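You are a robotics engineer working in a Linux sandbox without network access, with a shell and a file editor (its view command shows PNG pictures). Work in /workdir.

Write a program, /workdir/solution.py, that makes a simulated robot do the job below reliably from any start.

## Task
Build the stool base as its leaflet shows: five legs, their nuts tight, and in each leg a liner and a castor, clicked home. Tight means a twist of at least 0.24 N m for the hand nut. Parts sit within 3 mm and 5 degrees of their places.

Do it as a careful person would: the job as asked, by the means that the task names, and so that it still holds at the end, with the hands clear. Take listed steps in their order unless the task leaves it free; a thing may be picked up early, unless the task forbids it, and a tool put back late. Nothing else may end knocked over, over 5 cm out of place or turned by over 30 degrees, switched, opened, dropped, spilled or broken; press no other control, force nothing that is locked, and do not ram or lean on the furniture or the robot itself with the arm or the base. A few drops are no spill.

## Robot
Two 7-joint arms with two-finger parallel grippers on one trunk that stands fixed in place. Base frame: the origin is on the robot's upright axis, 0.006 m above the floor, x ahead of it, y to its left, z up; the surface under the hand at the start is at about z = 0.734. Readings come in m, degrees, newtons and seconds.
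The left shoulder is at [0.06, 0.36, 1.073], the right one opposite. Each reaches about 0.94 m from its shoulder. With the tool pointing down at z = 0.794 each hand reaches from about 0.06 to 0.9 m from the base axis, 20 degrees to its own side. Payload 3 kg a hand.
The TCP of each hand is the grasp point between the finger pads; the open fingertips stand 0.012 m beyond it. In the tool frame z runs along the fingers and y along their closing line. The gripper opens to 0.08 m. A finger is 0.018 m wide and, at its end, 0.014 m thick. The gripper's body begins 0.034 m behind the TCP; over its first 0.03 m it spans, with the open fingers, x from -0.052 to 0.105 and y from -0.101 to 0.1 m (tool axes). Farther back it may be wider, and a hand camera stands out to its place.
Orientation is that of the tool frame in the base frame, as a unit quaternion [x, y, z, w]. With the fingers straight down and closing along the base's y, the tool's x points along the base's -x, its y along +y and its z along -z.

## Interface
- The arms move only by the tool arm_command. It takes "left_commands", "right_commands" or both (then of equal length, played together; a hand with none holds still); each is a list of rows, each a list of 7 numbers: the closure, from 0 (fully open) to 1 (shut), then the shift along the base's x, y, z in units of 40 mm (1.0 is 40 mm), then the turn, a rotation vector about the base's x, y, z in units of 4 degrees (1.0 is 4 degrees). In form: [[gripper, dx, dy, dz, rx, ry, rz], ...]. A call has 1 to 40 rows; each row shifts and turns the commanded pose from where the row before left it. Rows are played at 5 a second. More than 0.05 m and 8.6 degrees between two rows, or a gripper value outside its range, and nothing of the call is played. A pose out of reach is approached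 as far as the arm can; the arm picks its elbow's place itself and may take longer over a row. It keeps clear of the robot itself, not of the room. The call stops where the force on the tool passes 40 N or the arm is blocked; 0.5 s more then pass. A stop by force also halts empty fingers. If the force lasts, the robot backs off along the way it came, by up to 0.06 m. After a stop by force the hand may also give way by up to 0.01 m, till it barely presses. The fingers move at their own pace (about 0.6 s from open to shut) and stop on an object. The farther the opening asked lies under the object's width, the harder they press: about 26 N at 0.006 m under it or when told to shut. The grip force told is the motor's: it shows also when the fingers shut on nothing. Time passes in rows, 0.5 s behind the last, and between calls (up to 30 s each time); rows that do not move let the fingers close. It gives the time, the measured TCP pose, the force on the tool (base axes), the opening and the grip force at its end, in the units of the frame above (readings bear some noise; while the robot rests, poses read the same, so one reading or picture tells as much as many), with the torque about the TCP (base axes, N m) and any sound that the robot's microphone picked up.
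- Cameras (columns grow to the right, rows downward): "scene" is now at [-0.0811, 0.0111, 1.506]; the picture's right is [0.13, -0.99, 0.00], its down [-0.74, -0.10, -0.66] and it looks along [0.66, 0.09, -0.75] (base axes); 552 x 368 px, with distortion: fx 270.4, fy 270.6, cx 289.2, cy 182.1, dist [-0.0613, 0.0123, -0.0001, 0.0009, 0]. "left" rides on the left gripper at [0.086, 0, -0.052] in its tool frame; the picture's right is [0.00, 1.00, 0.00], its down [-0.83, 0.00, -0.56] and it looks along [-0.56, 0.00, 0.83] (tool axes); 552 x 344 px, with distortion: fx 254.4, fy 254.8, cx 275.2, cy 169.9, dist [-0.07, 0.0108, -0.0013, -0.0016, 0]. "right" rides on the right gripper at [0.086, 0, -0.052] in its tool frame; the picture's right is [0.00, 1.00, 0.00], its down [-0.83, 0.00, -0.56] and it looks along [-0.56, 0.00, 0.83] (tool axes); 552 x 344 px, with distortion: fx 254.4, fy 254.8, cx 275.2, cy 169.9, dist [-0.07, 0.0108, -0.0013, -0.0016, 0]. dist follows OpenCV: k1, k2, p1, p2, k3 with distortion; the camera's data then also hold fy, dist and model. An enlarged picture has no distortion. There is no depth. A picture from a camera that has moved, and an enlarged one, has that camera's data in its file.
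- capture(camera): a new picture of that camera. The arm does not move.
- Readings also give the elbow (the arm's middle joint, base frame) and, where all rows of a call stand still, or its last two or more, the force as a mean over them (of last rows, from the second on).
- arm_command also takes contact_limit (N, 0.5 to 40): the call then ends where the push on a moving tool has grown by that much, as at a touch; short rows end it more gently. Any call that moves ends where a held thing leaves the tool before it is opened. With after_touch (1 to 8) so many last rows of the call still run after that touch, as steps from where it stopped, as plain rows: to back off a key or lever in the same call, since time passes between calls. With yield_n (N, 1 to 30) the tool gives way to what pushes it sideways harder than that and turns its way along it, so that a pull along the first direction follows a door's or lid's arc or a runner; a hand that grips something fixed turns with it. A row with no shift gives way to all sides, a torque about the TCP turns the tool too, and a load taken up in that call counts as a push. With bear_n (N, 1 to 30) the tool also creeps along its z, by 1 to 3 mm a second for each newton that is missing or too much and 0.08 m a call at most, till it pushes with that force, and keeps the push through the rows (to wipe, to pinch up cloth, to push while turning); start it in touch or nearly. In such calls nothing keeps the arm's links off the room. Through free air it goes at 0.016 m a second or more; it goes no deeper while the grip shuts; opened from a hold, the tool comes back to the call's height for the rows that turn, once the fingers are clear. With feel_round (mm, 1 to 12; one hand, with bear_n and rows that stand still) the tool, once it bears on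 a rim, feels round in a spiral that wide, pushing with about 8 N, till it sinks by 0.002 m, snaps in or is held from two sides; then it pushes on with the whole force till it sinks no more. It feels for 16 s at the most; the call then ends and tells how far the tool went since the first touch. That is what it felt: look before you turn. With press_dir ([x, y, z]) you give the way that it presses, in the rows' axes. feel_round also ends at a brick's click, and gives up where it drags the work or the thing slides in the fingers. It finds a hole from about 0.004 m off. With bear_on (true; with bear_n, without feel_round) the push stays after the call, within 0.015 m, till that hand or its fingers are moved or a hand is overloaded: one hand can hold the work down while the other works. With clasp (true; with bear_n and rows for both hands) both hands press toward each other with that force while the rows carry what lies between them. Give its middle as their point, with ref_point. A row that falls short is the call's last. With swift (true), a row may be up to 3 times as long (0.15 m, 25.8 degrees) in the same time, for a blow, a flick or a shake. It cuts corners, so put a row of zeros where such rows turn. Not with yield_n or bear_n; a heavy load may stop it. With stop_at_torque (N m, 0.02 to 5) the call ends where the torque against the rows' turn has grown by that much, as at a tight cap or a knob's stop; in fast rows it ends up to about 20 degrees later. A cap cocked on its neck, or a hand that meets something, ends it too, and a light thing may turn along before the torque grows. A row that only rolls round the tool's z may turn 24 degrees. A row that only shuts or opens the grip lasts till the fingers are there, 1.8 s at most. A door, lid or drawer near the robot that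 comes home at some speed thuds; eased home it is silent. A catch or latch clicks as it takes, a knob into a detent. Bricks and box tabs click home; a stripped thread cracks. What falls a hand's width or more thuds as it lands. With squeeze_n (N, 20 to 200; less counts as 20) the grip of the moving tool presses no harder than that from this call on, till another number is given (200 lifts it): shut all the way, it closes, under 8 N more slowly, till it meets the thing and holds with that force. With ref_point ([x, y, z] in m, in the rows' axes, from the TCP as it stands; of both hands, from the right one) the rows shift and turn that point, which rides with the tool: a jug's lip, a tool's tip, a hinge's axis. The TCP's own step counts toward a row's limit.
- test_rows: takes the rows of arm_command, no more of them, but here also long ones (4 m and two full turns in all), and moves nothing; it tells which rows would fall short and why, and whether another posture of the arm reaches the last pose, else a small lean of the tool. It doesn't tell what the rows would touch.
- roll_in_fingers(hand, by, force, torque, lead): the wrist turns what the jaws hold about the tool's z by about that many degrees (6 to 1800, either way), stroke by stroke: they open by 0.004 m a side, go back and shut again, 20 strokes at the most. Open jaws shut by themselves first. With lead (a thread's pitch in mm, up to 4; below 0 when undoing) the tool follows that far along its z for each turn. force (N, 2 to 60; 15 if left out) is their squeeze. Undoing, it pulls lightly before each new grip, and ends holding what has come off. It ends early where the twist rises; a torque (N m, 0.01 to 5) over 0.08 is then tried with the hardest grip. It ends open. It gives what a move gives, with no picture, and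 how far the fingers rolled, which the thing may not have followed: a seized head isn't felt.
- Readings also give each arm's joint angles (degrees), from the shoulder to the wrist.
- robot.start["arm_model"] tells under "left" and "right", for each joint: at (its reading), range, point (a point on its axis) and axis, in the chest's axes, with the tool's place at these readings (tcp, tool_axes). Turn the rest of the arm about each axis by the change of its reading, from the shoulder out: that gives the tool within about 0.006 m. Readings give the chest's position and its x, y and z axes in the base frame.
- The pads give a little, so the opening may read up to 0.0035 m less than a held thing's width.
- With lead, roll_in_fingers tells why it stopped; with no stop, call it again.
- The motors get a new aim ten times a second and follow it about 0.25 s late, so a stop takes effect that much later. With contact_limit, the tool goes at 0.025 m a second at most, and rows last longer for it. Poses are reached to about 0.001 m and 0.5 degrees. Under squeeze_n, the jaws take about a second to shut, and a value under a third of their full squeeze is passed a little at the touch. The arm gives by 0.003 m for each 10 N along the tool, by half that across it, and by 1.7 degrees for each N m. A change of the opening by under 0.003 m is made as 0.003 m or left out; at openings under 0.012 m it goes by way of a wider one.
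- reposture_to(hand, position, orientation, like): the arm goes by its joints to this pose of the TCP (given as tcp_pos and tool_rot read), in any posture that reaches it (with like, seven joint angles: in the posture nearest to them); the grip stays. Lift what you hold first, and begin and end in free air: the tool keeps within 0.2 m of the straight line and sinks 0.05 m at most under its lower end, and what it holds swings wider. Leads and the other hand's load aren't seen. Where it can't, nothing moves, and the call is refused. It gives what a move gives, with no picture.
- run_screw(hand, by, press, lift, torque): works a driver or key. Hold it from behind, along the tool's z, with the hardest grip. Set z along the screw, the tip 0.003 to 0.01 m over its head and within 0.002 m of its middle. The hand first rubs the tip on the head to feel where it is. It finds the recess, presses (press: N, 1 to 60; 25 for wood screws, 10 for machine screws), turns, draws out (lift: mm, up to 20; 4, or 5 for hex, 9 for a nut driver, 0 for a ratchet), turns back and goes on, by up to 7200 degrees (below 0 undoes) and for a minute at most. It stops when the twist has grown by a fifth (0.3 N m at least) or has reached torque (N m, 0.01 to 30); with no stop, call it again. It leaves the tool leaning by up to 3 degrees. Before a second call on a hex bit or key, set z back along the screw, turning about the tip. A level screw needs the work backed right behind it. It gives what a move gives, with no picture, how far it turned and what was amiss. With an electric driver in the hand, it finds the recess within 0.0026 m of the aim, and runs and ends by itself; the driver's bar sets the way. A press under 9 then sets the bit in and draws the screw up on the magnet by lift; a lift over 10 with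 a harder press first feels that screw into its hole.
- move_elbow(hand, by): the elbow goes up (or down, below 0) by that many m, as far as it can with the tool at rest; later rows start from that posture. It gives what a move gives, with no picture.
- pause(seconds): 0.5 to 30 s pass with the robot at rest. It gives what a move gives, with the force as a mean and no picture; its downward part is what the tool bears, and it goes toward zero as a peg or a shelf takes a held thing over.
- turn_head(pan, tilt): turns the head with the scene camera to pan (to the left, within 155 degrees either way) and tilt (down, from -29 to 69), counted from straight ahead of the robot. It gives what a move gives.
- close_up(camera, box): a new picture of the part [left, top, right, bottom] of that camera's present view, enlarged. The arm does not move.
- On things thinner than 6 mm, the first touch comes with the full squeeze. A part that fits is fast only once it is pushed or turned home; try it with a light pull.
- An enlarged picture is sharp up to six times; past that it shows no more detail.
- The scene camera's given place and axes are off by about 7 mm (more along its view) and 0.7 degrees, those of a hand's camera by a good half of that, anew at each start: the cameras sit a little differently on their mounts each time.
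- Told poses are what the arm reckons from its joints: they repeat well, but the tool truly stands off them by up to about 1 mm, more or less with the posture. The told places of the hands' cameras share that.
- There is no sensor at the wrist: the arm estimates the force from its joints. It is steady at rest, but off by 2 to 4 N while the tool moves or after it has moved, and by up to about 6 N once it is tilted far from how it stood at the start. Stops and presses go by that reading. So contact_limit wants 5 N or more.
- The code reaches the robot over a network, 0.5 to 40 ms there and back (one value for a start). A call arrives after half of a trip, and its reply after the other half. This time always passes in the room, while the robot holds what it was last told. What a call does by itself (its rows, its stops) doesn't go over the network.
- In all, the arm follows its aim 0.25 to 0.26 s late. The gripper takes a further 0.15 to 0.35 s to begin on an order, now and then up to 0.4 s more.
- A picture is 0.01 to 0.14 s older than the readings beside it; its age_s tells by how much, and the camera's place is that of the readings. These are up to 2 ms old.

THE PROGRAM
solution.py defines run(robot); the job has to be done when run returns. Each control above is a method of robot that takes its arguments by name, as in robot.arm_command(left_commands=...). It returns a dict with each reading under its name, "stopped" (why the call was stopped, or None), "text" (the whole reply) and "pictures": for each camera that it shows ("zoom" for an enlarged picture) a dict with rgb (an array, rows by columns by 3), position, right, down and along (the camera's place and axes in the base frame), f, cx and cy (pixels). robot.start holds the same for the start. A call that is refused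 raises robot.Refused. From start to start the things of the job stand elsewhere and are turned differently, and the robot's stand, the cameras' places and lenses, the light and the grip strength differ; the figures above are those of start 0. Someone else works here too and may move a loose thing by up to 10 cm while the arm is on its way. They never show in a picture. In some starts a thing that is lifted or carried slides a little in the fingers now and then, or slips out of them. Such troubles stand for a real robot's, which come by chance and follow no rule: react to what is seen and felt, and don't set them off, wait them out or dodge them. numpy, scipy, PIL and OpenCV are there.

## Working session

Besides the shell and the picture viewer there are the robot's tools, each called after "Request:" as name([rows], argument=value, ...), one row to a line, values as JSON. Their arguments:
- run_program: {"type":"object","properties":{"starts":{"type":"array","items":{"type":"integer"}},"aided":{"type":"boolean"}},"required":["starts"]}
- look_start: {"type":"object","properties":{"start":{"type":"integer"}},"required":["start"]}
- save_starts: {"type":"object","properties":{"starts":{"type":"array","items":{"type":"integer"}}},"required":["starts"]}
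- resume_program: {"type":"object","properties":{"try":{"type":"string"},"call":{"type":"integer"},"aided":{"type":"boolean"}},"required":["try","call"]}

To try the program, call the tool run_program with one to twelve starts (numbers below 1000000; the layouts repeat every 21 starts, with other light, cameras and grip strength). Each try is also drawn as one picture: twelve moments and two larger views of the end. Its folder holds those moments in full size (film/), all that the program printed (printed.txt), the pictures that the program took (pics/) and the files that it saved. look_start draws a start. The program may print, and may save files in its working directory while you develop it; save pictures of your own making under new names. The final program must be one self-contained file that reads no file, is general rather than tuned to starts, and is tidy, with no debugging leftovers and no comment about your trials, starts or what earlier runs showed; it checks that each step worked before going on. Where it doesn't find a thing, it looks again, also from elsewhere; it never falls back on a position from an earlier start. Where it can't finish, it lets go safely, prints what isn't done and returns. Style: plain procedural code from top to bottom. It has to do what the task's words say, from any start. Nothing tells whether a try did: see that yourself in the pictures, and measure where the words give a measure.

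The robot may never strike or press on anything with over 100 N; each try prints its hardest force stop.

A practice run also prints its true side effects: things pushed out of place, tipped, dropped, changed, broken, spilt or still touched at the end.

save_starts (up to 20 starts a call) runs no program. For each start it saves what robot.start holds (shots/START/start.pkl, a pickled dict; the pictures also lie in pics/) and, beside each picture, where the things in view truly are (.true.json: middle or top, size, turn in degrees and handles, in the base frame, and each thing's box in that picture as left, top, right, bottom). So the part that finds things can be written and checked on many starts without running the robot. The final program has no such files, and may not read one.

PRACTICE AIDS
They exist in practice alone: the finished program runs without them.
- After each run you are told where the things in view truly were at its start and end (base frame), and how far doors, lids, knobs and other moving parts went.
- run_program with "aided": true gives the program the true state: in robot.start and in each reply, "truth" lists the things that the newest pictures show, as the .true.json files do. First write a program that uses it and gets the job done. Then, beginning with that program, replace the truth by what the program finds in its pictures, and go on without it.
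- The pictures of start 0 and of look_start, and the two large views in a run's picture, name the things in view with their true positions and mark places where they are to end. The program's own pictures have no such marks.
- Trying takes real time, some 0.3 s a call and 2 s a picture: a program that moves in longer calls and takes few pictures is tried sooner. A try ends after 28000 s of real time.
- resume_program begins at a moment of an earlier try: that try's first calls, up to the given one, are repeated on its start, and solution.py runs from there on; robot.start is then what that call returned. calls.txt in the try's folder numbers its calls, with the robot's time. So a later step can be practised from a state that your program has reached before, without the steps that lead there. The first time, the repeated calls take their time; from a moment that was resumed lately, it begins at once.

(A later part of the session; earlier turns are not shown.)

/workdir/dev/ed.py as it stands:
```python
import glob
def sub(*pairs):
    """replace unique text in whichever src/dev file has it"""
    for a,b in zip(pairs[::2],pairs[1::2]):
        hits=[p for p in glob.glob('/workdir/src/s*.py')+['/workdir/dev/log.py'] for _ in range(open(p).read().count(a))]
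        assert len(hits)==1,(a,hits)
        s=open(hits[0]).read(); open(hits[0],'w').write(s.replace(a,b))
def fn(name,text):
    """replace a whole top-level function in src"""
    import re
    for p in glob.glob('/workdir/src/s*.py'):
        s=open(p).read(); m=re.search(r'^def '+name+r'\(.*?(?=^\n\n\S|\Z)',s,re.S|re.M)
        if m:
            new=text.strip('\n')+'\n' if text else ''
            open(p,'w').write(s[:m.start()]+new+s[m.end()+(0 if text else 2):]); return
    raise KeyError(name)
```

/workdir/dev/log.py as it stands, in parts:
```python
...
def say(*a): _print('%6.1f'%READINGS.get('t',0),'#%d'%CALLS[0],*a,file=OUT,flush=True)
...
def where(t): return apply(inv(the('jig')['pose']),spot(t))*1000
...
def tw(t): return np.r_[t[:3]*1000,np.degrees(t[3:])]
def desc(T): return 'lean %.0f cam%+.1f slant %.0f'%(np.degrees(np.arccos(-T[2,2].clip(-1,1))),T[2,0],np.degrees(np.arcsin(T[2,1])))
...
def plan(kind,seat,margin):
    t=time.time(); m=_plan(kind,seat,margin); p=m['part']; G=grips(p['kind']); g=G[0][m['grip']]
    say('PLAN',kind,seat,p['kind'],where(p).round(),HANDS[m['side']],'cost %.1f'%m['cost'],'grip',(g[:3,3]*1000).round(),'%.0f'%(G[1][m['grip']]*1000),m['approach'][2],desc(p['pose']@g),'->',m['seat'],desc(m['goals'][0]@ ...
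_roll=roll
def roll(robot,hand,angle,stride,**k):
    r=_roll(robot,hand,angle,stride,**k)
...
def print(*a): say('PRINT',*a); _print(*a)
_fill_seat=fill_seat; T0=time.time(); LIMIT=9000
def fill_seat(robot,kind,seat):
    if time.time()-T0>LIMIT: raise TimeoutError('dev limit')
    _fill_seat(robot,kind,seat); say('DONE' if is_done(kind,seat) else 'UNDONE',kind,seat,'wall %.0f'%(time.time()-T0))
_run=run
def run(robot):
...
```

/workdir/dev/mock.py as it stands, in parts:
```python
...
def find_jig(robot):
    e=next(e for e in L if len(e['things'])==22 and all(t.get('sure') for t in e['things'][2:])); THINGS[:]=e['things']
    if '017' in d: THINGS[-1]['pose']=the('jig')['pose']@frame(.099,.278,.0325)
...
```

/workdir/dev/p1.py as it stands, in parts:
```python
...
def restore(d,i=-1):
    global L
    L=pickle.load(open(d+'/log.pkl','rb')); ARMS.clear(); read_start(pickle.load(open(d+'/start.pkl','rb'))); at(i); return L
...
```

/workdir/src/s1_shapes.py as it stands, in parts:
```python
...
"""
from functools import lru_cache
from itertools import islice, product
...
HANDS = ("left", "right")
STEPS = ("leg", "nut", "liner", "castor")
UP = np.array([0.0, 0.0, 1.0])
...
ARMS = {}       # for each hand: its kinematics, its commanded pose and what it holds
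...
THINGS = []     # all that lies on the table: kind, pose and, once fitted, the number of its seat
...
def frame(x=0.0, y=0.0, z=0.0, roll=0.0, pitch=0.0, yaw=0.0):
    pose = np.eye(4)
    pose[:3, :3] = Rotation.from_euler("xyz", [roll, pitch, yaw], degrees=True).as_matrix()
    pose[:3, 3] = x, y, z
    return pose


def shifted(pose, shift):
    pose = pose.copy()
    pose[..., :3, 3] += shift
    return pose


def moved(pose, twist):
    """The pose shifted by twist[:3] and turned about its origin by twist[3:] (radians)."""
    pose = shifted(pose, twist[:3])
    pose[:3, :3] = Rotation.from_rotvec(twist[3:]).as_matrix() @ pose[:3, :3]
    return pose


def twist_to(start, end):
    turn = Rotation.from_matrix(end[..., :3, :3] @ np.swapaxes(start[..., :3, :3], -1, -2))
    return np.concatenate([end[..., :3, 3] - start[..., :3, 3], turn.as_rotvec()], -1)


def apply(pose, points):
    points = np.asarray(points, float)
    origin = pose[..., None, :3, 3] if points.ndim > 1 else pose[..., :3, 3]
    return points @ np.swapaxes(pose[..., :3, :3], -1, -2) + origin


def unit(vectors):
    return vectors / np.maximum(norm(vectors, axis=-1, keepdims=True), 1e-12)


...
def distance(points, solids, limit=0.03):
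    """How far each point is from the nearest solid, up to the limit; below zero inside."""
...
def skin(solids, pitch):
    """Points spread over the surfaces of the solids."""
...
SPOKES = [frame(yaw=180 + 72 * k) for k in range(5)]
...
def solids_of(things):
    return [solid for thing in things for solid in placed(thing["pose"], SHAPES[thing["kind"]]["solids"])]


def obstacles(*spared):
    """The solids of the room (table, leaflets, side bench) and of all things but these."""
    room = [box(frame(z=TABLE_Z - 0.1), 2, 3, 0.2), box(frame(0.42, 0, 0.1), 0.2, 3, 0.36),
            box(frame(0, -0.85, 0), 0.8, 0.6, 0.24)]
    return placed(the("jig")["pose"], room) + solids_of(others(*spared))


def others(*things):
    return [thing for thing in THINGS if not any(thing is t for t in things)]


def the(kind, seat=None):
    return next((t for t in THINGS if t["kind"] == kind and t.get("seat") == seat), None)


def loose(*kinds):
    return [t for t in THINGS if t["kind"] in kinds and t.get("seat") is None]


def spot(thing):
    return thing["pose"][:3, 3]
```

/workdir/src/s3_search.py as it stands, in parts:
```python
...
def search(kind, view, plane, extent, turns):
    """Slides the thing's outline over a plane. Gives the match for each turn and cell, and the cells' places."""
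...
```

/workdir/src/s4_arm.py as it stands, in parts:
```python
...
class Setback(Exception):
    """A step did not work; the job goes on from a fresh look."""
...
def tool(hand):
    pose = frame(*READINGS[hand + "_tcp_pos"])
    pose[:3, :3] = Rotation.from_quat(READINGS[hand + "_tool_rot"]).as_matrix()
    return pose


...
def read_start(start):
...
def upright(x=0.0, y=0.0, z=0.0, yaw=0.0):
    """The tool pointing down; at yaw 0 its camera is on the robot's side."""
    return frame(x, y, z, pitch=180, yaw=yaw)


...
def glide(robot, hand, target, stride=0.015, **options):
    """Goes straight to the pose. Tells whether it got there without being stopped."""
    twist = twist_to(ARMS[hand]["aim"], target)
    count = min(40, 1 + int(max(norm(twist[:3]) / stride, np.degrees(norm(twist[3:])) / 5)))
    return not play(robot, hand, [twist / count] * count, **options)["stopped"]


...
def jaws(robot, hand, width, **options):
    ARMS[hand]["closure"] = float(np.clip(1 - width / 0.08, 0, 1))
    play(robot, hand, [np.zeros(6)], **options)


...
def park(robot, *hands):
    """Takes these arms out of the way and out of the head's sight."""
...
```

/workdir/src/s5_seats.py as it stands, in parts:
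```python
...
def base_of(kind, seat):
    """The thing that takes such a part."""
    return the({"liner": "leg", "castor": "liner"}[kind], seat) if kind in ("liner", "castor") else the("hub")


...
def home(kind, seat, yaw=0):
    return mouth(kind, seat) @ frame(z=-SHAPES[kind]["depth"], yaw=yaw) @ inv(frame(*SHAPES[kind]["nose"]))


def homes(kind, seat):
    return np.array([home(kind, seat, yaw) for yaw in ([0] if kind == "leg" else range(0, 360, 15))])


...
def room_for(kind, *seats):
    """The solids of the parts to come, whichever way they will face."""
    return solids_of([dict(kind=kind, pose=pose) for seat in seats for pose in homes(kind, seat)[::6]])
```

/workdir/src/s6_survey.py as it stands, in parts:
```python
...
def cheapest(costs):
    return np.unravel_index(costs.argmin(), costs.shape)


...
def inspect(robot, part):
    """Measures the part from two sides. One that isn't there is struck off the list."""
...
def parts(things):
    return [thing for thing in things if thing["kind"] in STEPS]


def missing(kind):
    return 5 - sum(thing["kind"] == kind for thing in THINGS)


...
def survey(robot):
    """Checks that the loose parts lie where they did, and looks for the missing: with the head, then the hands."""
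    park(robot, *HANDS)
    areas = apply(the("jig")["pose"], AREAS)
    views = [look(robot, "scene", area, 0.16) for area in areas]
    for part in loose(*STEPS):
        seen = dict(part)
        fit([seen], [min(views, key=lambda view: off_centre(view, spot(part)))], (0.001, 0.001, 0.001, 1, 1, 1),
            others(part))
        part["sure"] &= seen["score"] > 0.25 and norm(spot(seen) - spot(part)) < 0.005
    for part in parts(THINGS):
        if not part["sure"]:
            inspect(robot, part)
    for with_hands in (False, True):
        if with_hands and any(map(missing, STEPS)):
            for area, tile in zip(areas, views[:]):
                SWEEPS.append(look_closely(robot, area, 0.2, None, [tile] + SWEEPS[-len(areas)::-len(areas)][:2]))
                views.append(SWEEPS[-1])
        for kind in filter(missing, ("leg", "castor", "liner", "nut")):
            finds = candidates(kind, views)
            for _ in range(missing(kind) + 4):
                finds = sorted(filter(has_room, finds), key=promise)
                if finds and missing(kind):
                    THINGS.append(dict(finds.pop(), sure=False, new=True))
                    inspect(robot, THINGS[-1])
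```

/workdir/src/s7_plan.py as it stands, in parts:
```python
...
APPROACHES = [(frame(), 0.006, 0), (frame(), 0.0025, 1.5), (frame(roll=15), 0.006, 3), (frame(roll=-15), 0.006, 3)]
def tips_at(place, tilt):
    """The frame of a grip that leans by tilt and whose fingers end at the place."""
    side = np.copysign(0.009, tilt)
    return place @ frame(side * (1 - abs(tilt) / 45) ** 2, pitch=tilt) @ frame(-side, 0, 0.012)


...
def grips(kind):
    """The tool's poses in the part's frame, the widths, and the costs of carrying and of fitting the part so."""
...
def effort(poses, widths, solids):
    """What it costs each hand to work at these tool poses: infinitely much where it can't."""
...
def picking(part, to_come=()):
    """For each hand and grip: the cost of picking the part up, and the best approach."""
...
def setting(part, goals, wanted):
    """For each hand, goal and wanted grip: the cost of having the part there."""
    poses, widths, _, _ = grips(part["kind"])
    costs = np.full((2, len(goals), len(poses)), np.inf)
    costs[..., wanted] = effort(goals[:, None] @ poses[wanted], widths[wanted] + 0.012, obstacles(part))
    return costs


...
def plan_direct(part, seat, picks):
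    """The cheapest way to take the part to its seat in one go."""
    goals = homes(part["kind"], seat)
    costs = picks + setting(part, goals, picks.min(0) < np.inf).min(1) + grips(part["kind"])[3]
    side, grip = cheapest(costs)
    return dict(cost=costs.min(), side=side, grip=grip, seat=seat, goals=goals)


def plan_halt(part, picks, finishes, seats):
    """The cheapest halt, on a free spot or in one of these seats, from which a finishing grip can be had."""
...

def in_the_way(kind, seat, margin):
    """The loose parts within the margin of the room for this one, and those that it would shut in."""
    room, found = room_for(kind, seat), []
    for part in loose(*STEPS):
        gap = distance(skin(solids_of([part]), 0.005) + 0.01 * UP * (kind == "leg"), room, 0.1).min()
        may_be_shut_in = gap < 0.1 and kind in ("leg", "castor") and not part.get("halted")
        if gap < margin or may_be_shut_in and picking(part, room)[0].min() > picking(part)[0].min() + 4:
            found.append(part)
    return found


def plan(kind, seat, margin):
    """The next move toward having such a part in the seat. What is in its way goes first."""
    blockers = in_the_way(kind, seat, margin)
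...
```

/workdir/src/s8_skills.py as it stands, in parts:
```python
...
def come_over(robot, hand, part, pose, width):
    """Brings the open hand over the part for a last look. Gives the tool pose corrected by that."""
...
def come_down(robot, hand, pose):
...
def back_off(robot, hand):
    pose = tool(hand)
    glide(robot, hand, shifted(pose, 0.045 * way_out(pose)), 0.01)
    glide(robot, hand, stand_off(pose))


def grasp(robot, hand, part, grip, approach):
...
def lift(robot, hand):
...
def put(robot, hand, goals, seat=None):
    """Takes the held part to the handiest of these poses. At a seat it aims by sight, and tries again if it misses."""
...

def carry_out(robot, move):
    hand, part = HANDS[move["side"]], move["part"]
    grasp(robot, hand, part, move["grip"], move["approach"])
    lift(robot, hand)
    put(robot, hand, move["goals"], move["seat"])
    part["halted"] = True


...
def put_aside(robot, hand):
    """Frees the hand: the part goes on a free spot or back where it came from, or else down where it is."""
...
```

View /tmp/a.png

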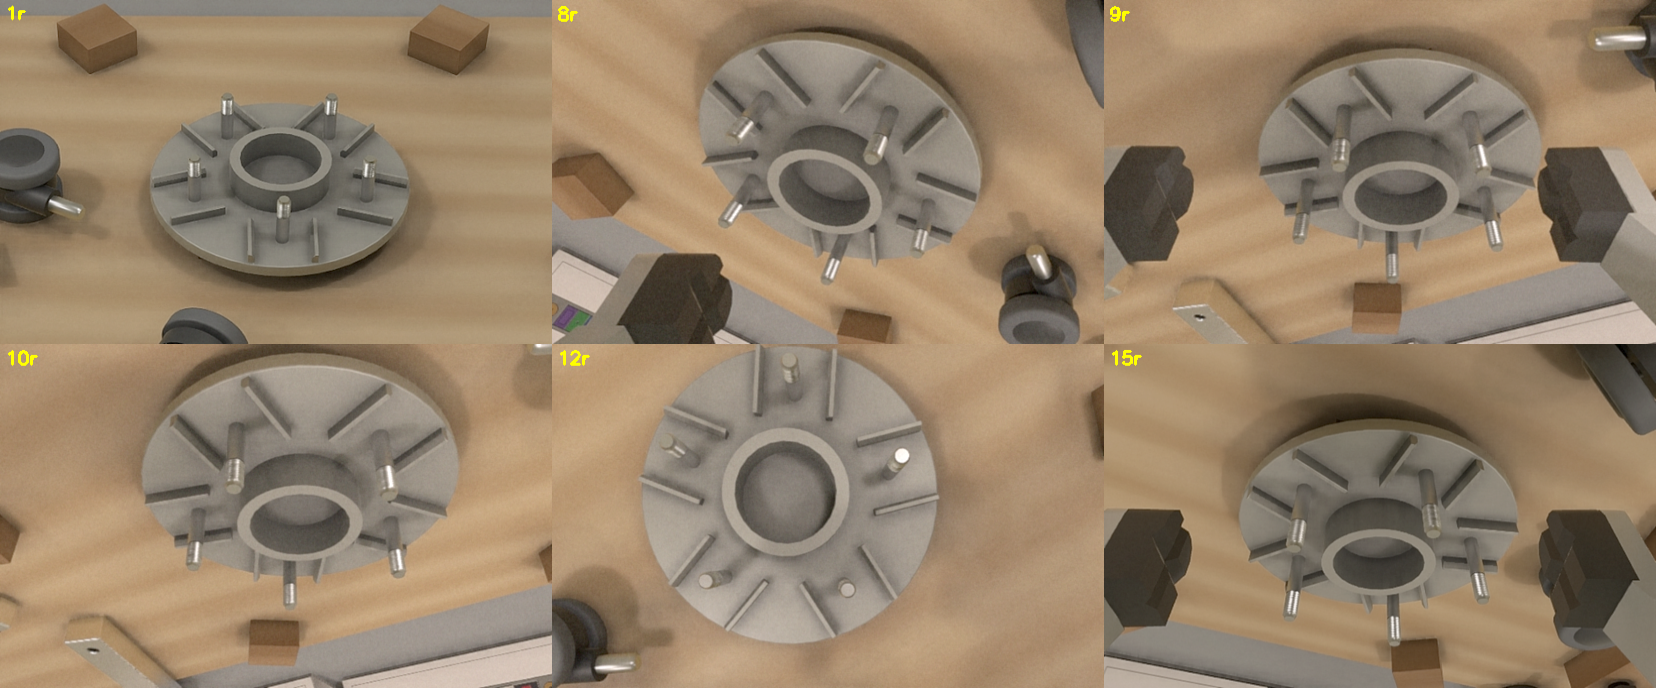

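```bash
cd /workdir/dev; for d in ../runs/01[89]* ../runs/02*; do grep -B3 -A1 "left the tool" $d/out.txt | grep -E "PLAN|left the tool|thud|hold" | sed 's/  */ /g' | cut -c1-90 | sed "s#^#${d##*/} #"; done; echo; grep -h "PRINT" ../runs/02*/out.txt | sed 's/.*PRINT //; s/ [0-9]:/:/' | sort | uniq -c | sort -rn | head -24 | cut -c1-110; echo; grep -H " hold v" ../runs/02*/out.txt | python3 -c "
import sys,re,numpy as np
for l in sys.stdin:
    v=np.array(re.search(r'n\d+ \[([^\]]*)\]',l).group(1).split(),float)
    if np.linalg.norm(v[:3])>2.5 or np.linalg.norm(v[3:])>6: print(re.sub(' +',' ',l.strip())[8:140])
"
```

```text
019_start45  968.9 #750 STOP arm_command stopped in row 2 (left hand): the held thing left the tool; t
020_start63  376.6 #328 PLAN leg 4 leg [ 174. -351. 13.] right cost 1.7 grip [-29. 0. 4.] 32 0 lean 10
020_start63  392.6 #338 STOP arm_command stopped in row 3 (right hand): the held thing left the tool; 
020_start64  799.7 #756 PLAN leg 1 leg [ -42. -128. 48.] left cost 0.6 grip [0. 0. 3.] 32 0 lean 8 cam
020_start64  813.3 #768 STOP arm_command stopped in row 7 (left hand): the held thing left the tool; t
020_start68  253.4 #205 PLAN leg 4 castor [-10. 163. 23.] left cost 4.0 grip [ 0. -16. 0.] 50 0 lean 0
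020_start68  274.4 #215 STOP reposture_to stopped (left hand): the held thing left the tool; the comma
020_start68 1063.5 #811 PLAN nut 1 nut [ 99. 278. 33.] left cost 0.7 grip [1. 1. 7.] 30 0 lean 10 cam-
020_start68 1080.9 #824 STOP arm_command stopped in row 7 (left hand): the held thing left the tool; t
020_start71  429.0 #393 PLAN leg 0 leg [ 133. -331. 12.] right cost 0.8 grip [-2. 0. 5.] 32 0 lean 20 
020_start71  446.9 #405 STOP reposture_to stopped (right hand): the held thing left the tool; the comm
020_start71  446.9 #405 TEXT heard: thud
020_start73  508.9 #419 PLAN leg 0 leg [ 17. -269. 12.] right cost 0.1 grip [0. 0. 3.] 32 0 lean 0 cam
020_start73  525.1 #432 STOP arm_command stopped in row 9 (right hand): the held thing left the tool; 
021_start64 1622.0 #1296 PLAN castor 2 castor [-40. 400. 55.] left cost 3.4 grip [-13. 0. 0.] 45 0 lea
021_start64 1641.4 #1304 STOP arm_command stopped in row 10 (left hand): the held thing left the tool;
021_start75  401.9 #316 PLAN leg 4 leg [-131. -316. 12.] left cost 1.2 grip [-47. 0. 5.] 32 0 lean 20 
021_start75  420.2 #328 STOP arm_command stopped in row 3 (left hand): the held thing left the tool; t
021_start75  420.2 #328 TEXT heard: thud
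021_start76  727.4 #676 PLAN leg 0 leg [ 102. -304. 12.] right cost 0.9 grip [-30. 0. 3.] 32 0 lean 0 
021_start76  741.7 #686 STOP arm_command stopped in row 8 (right hand): the held thing left the tool; 
021_start79  260.2 #185 PLAN leg 3 leg [-205. -362. 13.] left cost 0.8 grip [-30. 0. 3.] 32 0 lean 0 c
021_start79  281.7 #198 STOP arm_command stopped in row 10 (left hand): the held thing left the tool; 
021_start79  293.7 #209 PLAN leg 3 leg [-204. -361. 13.] left cost 0.8 grip [-30. 0. 3.] 32 0 lean 0 c
021_start79  316.4 #223 STOP arm_command stopped in row 3 (left hand): the held thing left the tool; t
021_start79  316.4 #223 TEXT heard: thud
021_start79 1883.2 #1465 PLAN castor 3 castor [-140. 660. 11.] left cost 3.9 grip [0. 0. 0.] 50 0 lean
021_start79 1898.2 #1474 STOP arm_command stopped in row 3 (left hand): the held thing left the tool; 
021_start81  247.6 #184 PLAN leg 3 leg [-205. -363. 13.] left cost 0.6 grip [-30. 0. 3.] 32 0 lean 0 c
021_start81  268.7 #197 STOP arm_command stopped in row 6 (left hand): the held thing left the tool; t
021_start83  347.4 #285 PLAN leg 1 leg [-218. -342. 13.] left cost 0.9 grip [-30. 0. 3.] 32 0 lean 0 c
021_start83  369.6 #300 STOP reposture_to stopped (left hand): the held thing left the tool; the comma
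021_start83  369.6 #300 TEXT heard: thud

     23 leg: the left arm has no way there (it found no way there; nothing moved)
     18 nut: the right arm has no way there (it found no way there; nothing moved)
     17 castor: no way was found to bring a castor there
     11 The stool base is built.
      7 leg: the leg has slipped out of the fingers
      6 nut: the left arm has no way there (it found no way there; nothing moved)
      6 liner: the liner could not be set in place
      6 leg: no way was found to bring a leg there
      5 nut: no way was found to bring a nut there
      2 nut: the nut could not be set in place
      2 leg: the right arm has no way there (it found no way there; nothing moved)
      2 leg: the leg is caught
      2 leg: the hand met something on its way down
      2 castor: the castor has slipped out of the fingers
      2 Nothing is done: a pose is out of the left arm's reach.
      2 Not done: castor 1
      2 1591, in run
      1 nut: the nut is not where it was
      1 nut: the nut is caught
      1 leg: the right arm was stopped on its way
      1 leg: the leg sits wrong in the fingers
      1 leg: the leg is not where it was
      1 leg: the leg could not be set in place
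      1 leg: the left arm was stopped on its way

020_start63/out.txt: 348.9 #291 hold v95 score 0.73 n108 [ 1.4 -0.2 0.1 -1. 10. 0.5] open 0.0319 err [ 0.3 0.4 -0.5] tilt 10/10
020_start63/out.txt: 444.1 #371 hold v115 score 0.56 n225 [ 9.3 0.3 10.9 0.3 -0.3 -0. ] open 0.0315 err [ 2. -6.7 0.3] tilt 1/0
020_start63/out.txt: 446.4 #374 hold v116 score 0.75 n226 [-7.9 0.3 2.6 -0.3 0.4 0.1] open 0.0315 err [-0.8 1. -0.1] tilt 0/0
020_start66/out.txt: 458.8 #386 hold v107 score 0.64 n98 [-0.8 -0.1 -2.4 0. -0.2 0.2] open 0.0319 err [-0.8 -1.1 2.6] tilt 0/0
020_start66/out.txt: 461.7 #390 hold v109 score 0.59 n104 [-0.7 0.8 3.1 0.2 0.9 -0.3] open 0.0319 err [ 0.8 -1.4 -0.2] tilt 1/0
020_start67/out.txt: 448.8 #392 hold v122 score 0.66 n100 [ 1.7 -0.4 1.3 0.3 12.6 0.1] open 0.032 err [-0.4 0.6 0.2] tilt 12/12
020_start67/out.txt: 689.7 #582 hold v173 score 0.57 n123 [-1.6 -0.5 2.7 0.1 1. 0. ] open 0.032 err [ 0.2 -0.5 -3.8] tilt 1/0
020_start67/out.txt:2000.4 #1628 hold v430 score 0.72 n110 [ 1.6 -0.2 2.6 -0.6 -9.7 -0.6] open 0.023 err [0.3 0. 0.4] tilt 9/8
020_start68/out.txt:1548.6 #1213 hold v238 score 0.60 n156 [ 0.3 -0.3 -7.5 0.9 1.4 0.1] open 0.0245 err [-0.3 -0.1 -1.3] tilt 1/1
020_start69/out.txt: 422.3 #351 hold v110 score 0.69 n100 [-0.8 -0.1 -2.4 0.1 -0. -0.3] open 0.032 err [-0.6 -0.9 1.3] tilt 0/0
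020_start69/out.txt:1585.2 #1282 hold v227 score 0.59 n112 [ 1.9 0.1 -0.2 -2. -24.2 -1.1] open 0.0239 err [-0.2 -1.2 -0.4] tilt 24/2
020_start69/out.txt:1680.8 #1376 hold v256 score 0.60 n150 [ 0.9 0. -3.4 -2.4 -3.9 -0.2] open 0.0235 err [-0.1 0.6 -0.3] tilt 5/5
020_start69/out.txt:1790.5 #1495 hold v288 score 0.51 n160 [-0.5 0.1 -1. -1.6 9.3 0.3] open 0.0235 err [ 0.7 0.8 -1.5] tilt 9/10
020_start69/out.txt:1796.8 #1503 hold v290 score 0.48 n161 [-1.1 -0.4 -5.2 -6.5 -0.8 1.1] open 0.0237 err [ 0.4 1.8 -1.2] tilt 7/7
020_start69/out.txt:1848.9 #1552 hold v305 score 0.55 n148 [-1.2 0. -3.7 0.2 -5.8 -0.2] open 0.0235 err [-1. -0.6 -1. ] tilt 5/4
020_start69/out.txt:1886.4 #1598 hold v315 score 0.55 n158 [-0.7 0.2 -2.1 -1.7 18.6 0. ] open 0.0235 err [-0.1 1. -1.4] tilt 19/20
020_start69/out.txt:1941.3 #1643 hold v332 score 0.49 n159 [-0.5 0.1 -2.7 1. -6.2 0.1] open 0.0253 err [-0.8 -0.2 -1. ] tilt 6/5
020_start69/out.txt:1947.8 #1652 hold v334 score 0.62 n169 [ 0.4 0.2 -5.1 6.1 7.6 -0.5] open 0.0253 err [-1.5 -0.8 -1.4] tilt 9/11
020_start69/out.txt:2021.7 #1720 hold v357 score 0.55 n158 [ 0.5 -0.2 -2.5 0. -0.9 0. ] open 0.0248 err [ 0.1 0.3 -1.4] tilt 1/1
020_start69/out.txt:2032.9 #1736 hold v359 score 0.72 n122 [ 2. 0.2 -6.2 -0.1 -33.2 -0. ] open 0.0237 err [-0.8 0.6 -0.1] tilt 33/34
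020_start69/out.txt:2080.9 #1800 hold v376 score 0.48 n135 [ 0.6 0. -0.6 -0.5 6.8 -0.3] open 0.0237 err [-1. 0.9 -0.4] tilt 7/7
020_start71/out.txt: 672.0 #574 hold v137 score 0.40 n95 [ 0.5 0.6 3.2 -0.2 0.1 2.6] open 0.0298 err [0.2 0.1 0.6] tilt 0/0
020_start74/out.txt: 321.9 #252 hold v87 score 0.65 n84 [-1.3 0.7 2.2 0.2 -3. -0.1] open 0.0319 err [0.4 0.3 1. ] tilt 3/2
021_start64/out.txt: 404.1 #307 hold v87 score 0.61 n188 [ 3.6 0. 10.8 0.3 0.4 -0.3] open 0.0317 err [ 0. 0.2 -0. ] tilt 1/0
021_start64/out.txt: 456.0 #361 hold v94 score 0.71 n96 [-3. -0.1 4.1 -0.3 0. 0. ] open 0.032 err [-0.6 -0.4 -5.2] tilt 0/0
021_start77/out.txt:1597.5 #1205 hold v187 score 0.63 n151 [ 0.1 -0.2 2.5 -0.2 0. -0. ] open 0.0232 err [ 0.3 -0. -0.4] tilt 0/0
021_start79/out.txt: 520.7 #384 hold v111 score 0.63 n104 [ 2.5 -0.1 0.1 0.5 1.2 0.3] open 0.032 err [ 0.4 -1. -0.8] tilt 1/0
021_start79/out.txt:1480.6 #1081 hold v186 score 0.64 n177 [ 0.5 0.3 3.4 0.2 -0.8 -0. ] open 0.023 err [ 0.9 -0. -0.8] tilt 1/1
021_start80/out.txt: 497.6 #402 hold v101 score 0.69 n102 [-3.2 0.2 3.5 -0.3 0.9 -0.4] open 0.0319 err [-0.3 -1.1 -4.3] tilt 1/0
021_start82/out.txt: 362.6 #264 hold v94 score 0.68 n102 [ 0.8 0.3 2.4 0.6 2.3 -0.3] open 0.032 err [ 0.2 -1.3 -1.8] tilt 2/0
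021_start82/out.txt:1319.3 #985 hold v177 score 0.52 n152 [-0.6 0.1 2.8 0.6 0.3 0.1] open 0.023 err [-0.6 -0. 0.6] tilt 1/0
```

```bash
cd /workdir/dev; cat > fin.py <<'E'
import sys; A=sys.argv[1:]; sys.argv=['x']
exec(open('p1.py').read())
import re
KN={'stool leg':'leg','hand nut':'nut','socket liner':'liner','new castor':'castor'}
np.set_printoptions(precision=1)
for d in sorted(sum((glob.glob('../runs/'+a+'*') for a in A),[])):
    txt=open(d+'/out.txt').read()
    if 'is built' not in txt: continue
    restore(d); H=the('hub')['pose']; last={}; names=set()
    done={(k,int(s)):int(c) for c,k,s in re.findall(r'#(\d+) DONE (\w+) (\d)',txt)}
    for e in L[:-1]:
        for t in e['truth'] or []:
            k=KN.get(t['name']); names.add(t['name'])
            if not k: 
                if 'hub' in t['name']: last['hub']=t
                continue
            for s in range(5):
                p=apply(inv(H@SPOKES[s]),t['centre'])-dict(leg=(.135,0,.036),nut=(.055,0,.0535),liner=(.215,0,.044),castor=(.215,0,.0735))[k]
                if norm(p)<.02 and e['call']>=done[('nut' if k=='leg' else k,s)]: last[k,s]=np.r_[p*1000,t['tilt']]
    print(d[8:],'hub',last.get('hub',{}).get('turn'),'hub-jig',tw(inv(the('jig')['pose'])@H)[[0,1,5]])
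    for k,cols in (('leg',[0,1,3]),('nut',[1,2]),('liner',[0,1,2]),('castor',[2,3])):
        print('  ',k,*[last[k,s][cols] if (k,s) in last else '-' for s in range(5)])
print(names)
E
python3 fin.py 021 020_start63 020_start67 | sed 's/  */ /g; s/\[ /[/g'
```

```text
020_start63 hub None hub-jig [-0.6 -0.4 -0.2]
 leg [-1. -0.4 0. ] [-1.1 0.2 0. ] [-0.8 1.2 0. ] [-1.4 1.2 0. ] [-0.8 0.7 0. ]
 nut [0.1 2.2] - [0.1 2.2] [1. 2.2] -
 liner [-0.7 -0.8 0.8] [-0.9 0.2 0.7] [-0.7 1.6 0.7] [-1. 2.7 0.7] [0.2 0. 0.8]
 castor - - [1.2 0. ] [1.2 0. ] [1.3 0. ]
021_start64 hub None hub-jig [0.4 -0.2 -0.2]
 leg [-0.1 0.4 0. ] [0.5 0.1 0. ] [-1.2 0.3 0. ] [-1.9 1.9 0. ] [-0.5 1.2 0. ]
 nut - - [-0. 1.1] [1. 1.1] [1. 1.1]
 liner [0. 1.4 0.6] [0.9 0.7 0.6] [-0.9 0.4 0.7] [-1.8 3.1 0.6] [0.3 2.1 0.6]
 castor [0.1 0. ] - [0.2 0. ] - [0.1 0. ]
021_start75 hub None hub-jig [-0.2 -0.5 0.1]
 leg [-0.9 -0.4 0. ] [0.1 0.2 0. ] [-0.2 2.1 0. ] [-0.2 1.6 0. ] [-1.5 0.8 0. ]
 nut [0.6 0.7] [0.3 0.7] [0.6 0.7] - -
 liner [-0.4 0.6 0.2] [0.7 1.3 0.2] [-0.9 3.2 0.2] [0.5 1.9 0.2] [-1.3 1.6 0.2]
 castor - [0.7 0. ] [0.7 0. ] - [0.7 0. ]
021_start76 hub None hub-jig [-0.1 -0.6 0. ]
 leg [-0.4 -0.2 0. ] [0.2 -0.5 0. ] [-0.1 -1. 0. ] [-0.1 -1.4 0. ] [-1. -1.8 0. ]
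 nut - - [-0.8 2.7] [-0.6 2.7] [-0.9 2.7]
 liner [-0.3 -1.4 1.2] [1. -1.9 1.2] [1.1 0.1 1.2] [-0.5 -2.1 1.2] [-0.5 -3. 1.2]
 castor [1.7 0. ] [1.7 0. ] - [1.7 0. ] -
021_start77 hub None hub-jig [0. -0.3 -0.5]
 leg [-0. 1.6 0. ] [-0. 0.9 0. ] [-1.2 2.2 0. ] [-1.7 2.5 0. ] [-1.1 1.3 0. ]
 nut [0.4 2.1] - [0.1 2.1] [0.4 2.1] -
 liner [0.1 3.8 0.6] [0.4 2.7 0.6] [-0.9 3.6 0.6] [-1.2 3.5 0.6] [-0.6 2.5 0.6]
 castor [1.1 0. ] - [1.1 0. ] [1.1 0. ] -
021_start82 hub None hub-jig [-1.1 -0.7 -0.4]
 leg [-1.3 0.5 0. ] [-1.4 1. 0. ] [-0.8 0.9 0. ] [-0.7 -0.1 0. ] [-1.5 0.8 0. ]
 nut [-0.2 1.6] - - [-0.4 1.6] [0.7 1.7]
 liner [-0.3 1.3 0.2] [0.2 2. 0.1] [-0.2 1.6 0.1] [-0.3 1.1 0.2] [-1.1 1.7 0.2]
 castor - [0.6 0. ] [0.6 0. ] - [0.7 0. ]
{'new castor', 'socket liner', 'stool leg', 'hand nut'}
```

```bash
cd /workdir/dev; cat > e2.py <<'E'
from ed import *
fn('in_the_way','''
def in_the_way(kind, seat, margin):
    """The loose parts within the margin of the room for this one, and those that it would shut in."""
    room, blockers, shut_in = room_for(kind, seat), [], []
    for part in loose(*STEPS):
        gap = distance(skin(solids_of([part]), 0.005) + 0.01 * UP * (kind == "leg"), room, 0.1).min()
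        if gap < margin:
            blockers.append(part)
        elif (gap < 0.1 and kind in ("leg", "castor") and not part.get("halted")
              and picking(part, room)[0].min() > picking(part)[0].min() + 4):
            shut_in.append(part)
    return blockers, shut_in
''')
fn('plan','''
def best_move(group, kind, seat, margin):
    """The cheapest move of one of these parts: toward the seat if all are of its kind, else out of the way."""
    blockers = in_the_way(kind, seat, margin)[0]
    clearing = len(blockers) > 1 or any(part["kind"] != kind for part in group)
    best, options = dict(cost=np.inf), [(part, *picking(part)) for part in group]
    options = sorted((option for option in options if option[1].min() < np.inf), key=lambda option: option[1].min())
    for halting, (part, picks, approaches) in product((True,) if clearing else (False, True), options):
        if halting and best["cost"] < 7:
            break
        if halting:
            _, _, carrying, fitting = grips(part["kind"])
            finishes, spare = np.tile(carrying + fitting, (2, 1)), []
            if not clearing:
                finishes += setting(part, homes(kind, seat), fitting < np.inf).min(1)
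                spare = [s for s in range(5) if kind in ("leg", "castor") and base_of(kind, s) and not the(kind, s)
                         and s != seat and all(other is part for other in sum(in_the_way(kind, s, margin), []))]
            move = plan_halt(part, picks, finishes, spare) if finishes.min() < np.inf else best
        else:
            move = plan_direct(part, seat, picks)
        if move["cost"] < best["cost"]:
            best = dict(move, part=part, approach=APPROACHES[approaches[move["side"], move["grip"]]])
    return best


def plan_nudge(part):
    """A short push with the shut fingers that takes the part toward more room and toward the robot."""
    own, solids, strokes, costs = solids_of([part]), obstacles(part), [], []
    body, front = skin(own, 0.008) + 0.003 * UP, apply(the("jig")["pose"], (-0.12, 0, 0))
    for yaw in range(0, 360, 15):
        way = frame(yaw=yaw)[:3, 0]
        behind = spot(part) + 0.002 * UP - np.arange(0, 0.13, 0.002)[:, None] * way
        start = behind[np.argmax(distance(behind, own) > 0.013)]
        crowding = np.mean(distance(body + 0.03 * way, solids) < 0)
        for tilt, side in product(range(-45, 46, 15), (0, 180)):
            pose = tips_at(frame(*start, yaw=yaw), tilt) @ upright(yaw=side)
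            strokes.append([pose, shifted(pose, 0.018 * way), shifted(pose, 0.036 * way)])
            costs.append(40 * crowding - 2 * way @ unit(front - spot(part)))
    strokes = np.array(strokes)
    costs = costs + effort(strokes[:, 0], 0.0, obstacles()) + effort(strokes[:, 1:], 0.0, solids).max(-1)
    side, best = cheapest(costs)
    return dict(cost=costs.min(), side=side, part=part, stroke=strokes[best])


def plan(kind, seat, margin):
    """The next move toward having such a part in the seat.

    What is in its way goes first. Where no grip can be had, a neighbour is taken away or the part is nudged.
    """
    blockers, shut_in = in_the_way(kind, seat, margin)
    wanted = blockers or loose(kind)
    neighbours = [part for part in loose(*STEPS) if not part.get("halted")
                  and any(0 < norm(spot(part) - spot(other)) < 0.12 for other in wanted)]
    for group in [] if blockers else shut_in, wanted, neighbours:
        move = best_move(group, kind, seat, margin)
        if move["cost"] < np.inf:
            return move
    for part in wanted:
        move = plan_nudge(part)
        if move["cost"] < np.inf and picking(part)[0].min() > 3:
            return move
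    raise Setback(f"no way was found to bring a {kind} there")
''')
fn('carry_out','''
def nudge(robot, hand, part, stroke):
    start = come_over(robot, hand, part, stroke[0], 0.04)
    jaws(robot, hand, 0)
    come_down(robot, hand, start)
    glide(robot, hand, stroke[-1], 0.004, contact_limit=8)
    glide(robot, hand, moved(tool(hand), 0.1 * twist_to(stroke[-1], start)))
    back_off(robot, hand)
    jaws(robot, hand, 0.06)
    inspect(robot, part)


def carry_out(robot, move):
    hand, part = HANDS[move["side"]], move["part"]
    if "stroke" in move:
        nudge(robot, hand, part, move["stroke"])
        return
    grasp(robot, hand, part, move["grip"], move["approach"])
    lift(robot, hand)
    put(robot, hand, move["goals"], move["seat"])
    part["halted"] = True
''')
sub('''    glide(robot, hand, moved(tool(hand), 0.1 * twist_to(stroke[-1], start)))
''','''    part["pose"] = shifted(part["pose"], 0.8 * (tool(hand) - start)[:3, 3])
    glide(robot, hand, moved(tool(hand), 0.1 * twist_to(stroke[-1], start)))
''',
'''    blockers = in_the_way(kind, seat, margin)[0]
    clearing = len(blockers) > 1 or any(part["kind"] != kind for part in group)
''','',
'''def best_move(group, kind, seat, margin):
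    """The cheapest move of one of these parts: toward the seat if all are of its kind, else out of the way."""''',
'''def best_move(group, clearing, kind, seat, margin):
    """The cheapest move of one of these parts: toward the seat or, when clearing, out of the way."""''',
'''        move = best_move(group, kind, seat, margin)
''','''        move = best_move(group, len(blockers) > 1 or any(part["kind"] != kind for part in group), kind, seat, margin)
''',
'''    for part in loose(*STEPS):
        seen = dict(part)
''','''    for part in parts(THINGS):
        if part.get("fast") or part["kind"] == "leg" and part.get("seat") is not None and the("nut", part["seat"]):
            continue
        seen = dict(part)
''')
E
python3 e2.py; grep -n "for part in parts(THINGS)" -A8 ../src/s6_survey.py | head -30
```

```text
163:    for part in parts(THINGS):
164-        if part.get("fast") or part["kind"] == "leg" and part.get("seat") is not None and the("nut", part["seat"]):
165-            continue
166-        seen = dict(part)
167-        fit([seen], [min(views, key=lambda view: off_centre(view, spot(part)))], (0.001, 0.001, 0.001, 1, 1, 1),
168-            others(part))
169-        part["sure"] &= seen["score"] > 0.25 and norm(spot(seen) - spot(part)) < 0.005
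170:    for part in parts(THINGS):
171-        if not part["sure"]:
172-            inspect(robot, part)
173-    for with_hands in (False, True):
174-        if with_hands and any(map(missing, STEPS)):
175-            for area, tile in zip(areas, views[:]):
176-                SWEEPS.append(look_closely(robot, area, 0.2, None, [tile] + SWEEPS[-len(areas)::-len(areas)][:2]))
177-                views.append(SWEEPS[-1])
178-        for kind in filter(missing, ("leg", "castor", "liner", "nut")):
```

```bash
cd /workdir/dev; cat > ../src/s9_run.py <<'E'


# ---------------------------------------------------------------- the job

ORDER = (2, 3, 4, 1, 0)   # the far seats first, so that nothing has to be reached over


def is_done(kind, seat):
    part = the(kind, seat)
    return part is not None and (kind == "leg" or part.get("fast", False))


def next_job(tries):
    """The first step that is still open, at its first seat. A seat that gives trouble waits for the others."""
    jobs = [(kind, seat) for step, kind in enumerate(STEPS) for seat in ORDER if tries[kind, seat] < 15
            and not is_done(kind, seat) and all(is_done(earlier, seat) for earlier in STEPS[:step])]
    return min(jobs, key=lambda job: (STEPS.index(job[0]), tries[job] // 5), default=None)


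def advance(robot, kind, seat, margin):
    """Brings such a part to the seat, or makes the one that is there fast."""
    if the(kind, seat):
        {"nut": tighten, "liner": press_liner, "castor": press_castor}[kind](robot, the(kind, seat))
    else:
        carry_out(robot, plan(kind, seat, margin))


def free_hands(robot):
    for hand in HANDS:
        if ARMS[hand]["load"]:
            put_aside(robot, hand)


def build(robot):
    """Works through the steps, with a look over the table before each and after every setback."""
    tries, setbacks, surveyed = Counter(), Counter(), None
    while job := next_job(tries):
        kind, seat = job
        try:
            if surveyed != kind:
                free_hands(robot)
                survey(robot)
                surveyed = kind
                continue
            advance(robot, kind, seat, 0.008 + 0.006 * (setbacks[job] % 5))
        except (Setback, robot.Refused) as setback:
            print(f"{kind} {seat + 1}: {setback}")
            setbacks[job] += 1
            surveyed = None
            if missing(kind) and not the(kind, seat):
                THINGS.append(dict(kind=kind, pose=home(kind, seat), sure=False))
        tries[job] += 1


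def run(robot):
    read_start(robot.start)
    try:
        find_jig(robot)
        build(robot)
        free_hands(robot)
        park(robot, *HANDS)
    except (Setback, robot.Refused) as setback:
        print(f"Stopped: {setback}.")
    undone = [f"{kind} {seat + 1}" for kind in STEPS for seat in range(5) if not is_done(kind, seat)]
    print("Not done: " + ", ".join(undone) if undone else "The stool base is built.")
E
cat > e3.py <<'E'
from ed import *
sub('''from functools import''','''from collections import Counter
from functools import''',
'''    for group in [] if blockers else shut_in, wanted, neighbours:
        move = best_move(group, len(blockers) > 1 or any(part["kind"] != kind for part in group), kind, seat, margin)
''','''    for group in blockers + shut_in, wanted, neighbours:
        usable = [part["kind"] for part in group] == [kind] or group is wanted and not blockers
        move = best_move(group, group is neighbours or not usable, kind, seat, margin)
''',
'''_fill_seat=fill_seat; T0=time.time(); LIMIT=9000
def fill_seat(robot,kind,seat):
    if time.time()-T0>LIMIT: raise TimeoutError('dev limit')
    _fill_seat(robot,kind,seat); say('DONE' if is_done(kind,seat) else 'UNDONE',kind,seat,'wall %.0f'%(time.time()-T0))
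''','''_advance=advance; T0=time.time(); LIMIT=9000
def advance(robot,kind,seat,margin):
    if time.time()-T0>LIMIT: raise TimeoutError('dev limit')
    _advance(robot,kind,seat,margin)
    if is_done(kind,seat): say('DONE',kind,seat,'wall %.0f'%(time.time()-T0))
''',
'''p=m['part']; G=grips(p['kind']); g=G[0][m['grip']]
    say('PLAN',''','''p=m['part']
    if 'stroke' in m: say('PLAN NUDGE',kind,seat,p['kind'],where(p).round(),HANDS[m['side']],'cost %.1f'%m['cost'],tw(twist_to(*m['stroke'][::2]))[:2],desc(m['stroke'][0])); return m
    G=grips(p['kind']); g=G[0][m['grip']]
    say('PLAN',''')
E
python3 e3.py; cat build.sh; sh build.sh log.py; time python3 mock.py ../runs/017_start42 | tail -12
```

```text
#!/bin/sh
cat /workdir/src/s[1-9]*.py "$@" > /workdir/solution.py; python3 -m py_compile /workdir/solution.py; wc -l /workdir/solution.py
1671 /workdir/solution.py
leg 2: the leg could not be set in place
leg 2: the leg could not be set in place
The stool base is built.
real	1m37.532s
user	1m35.775s
sys	0m1.374s
```

```bash
cd /workdir; grep -L "is built" runs/020*/printed.txt
```

```text
runs/020_start64/printed.txt
runs/020_start65/printed.txt
runs/020_start67/printed.txt
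runs/020_start69/printed.txt
runs/020_start70/printed.txt
runs/020_start71/printed.txt
```

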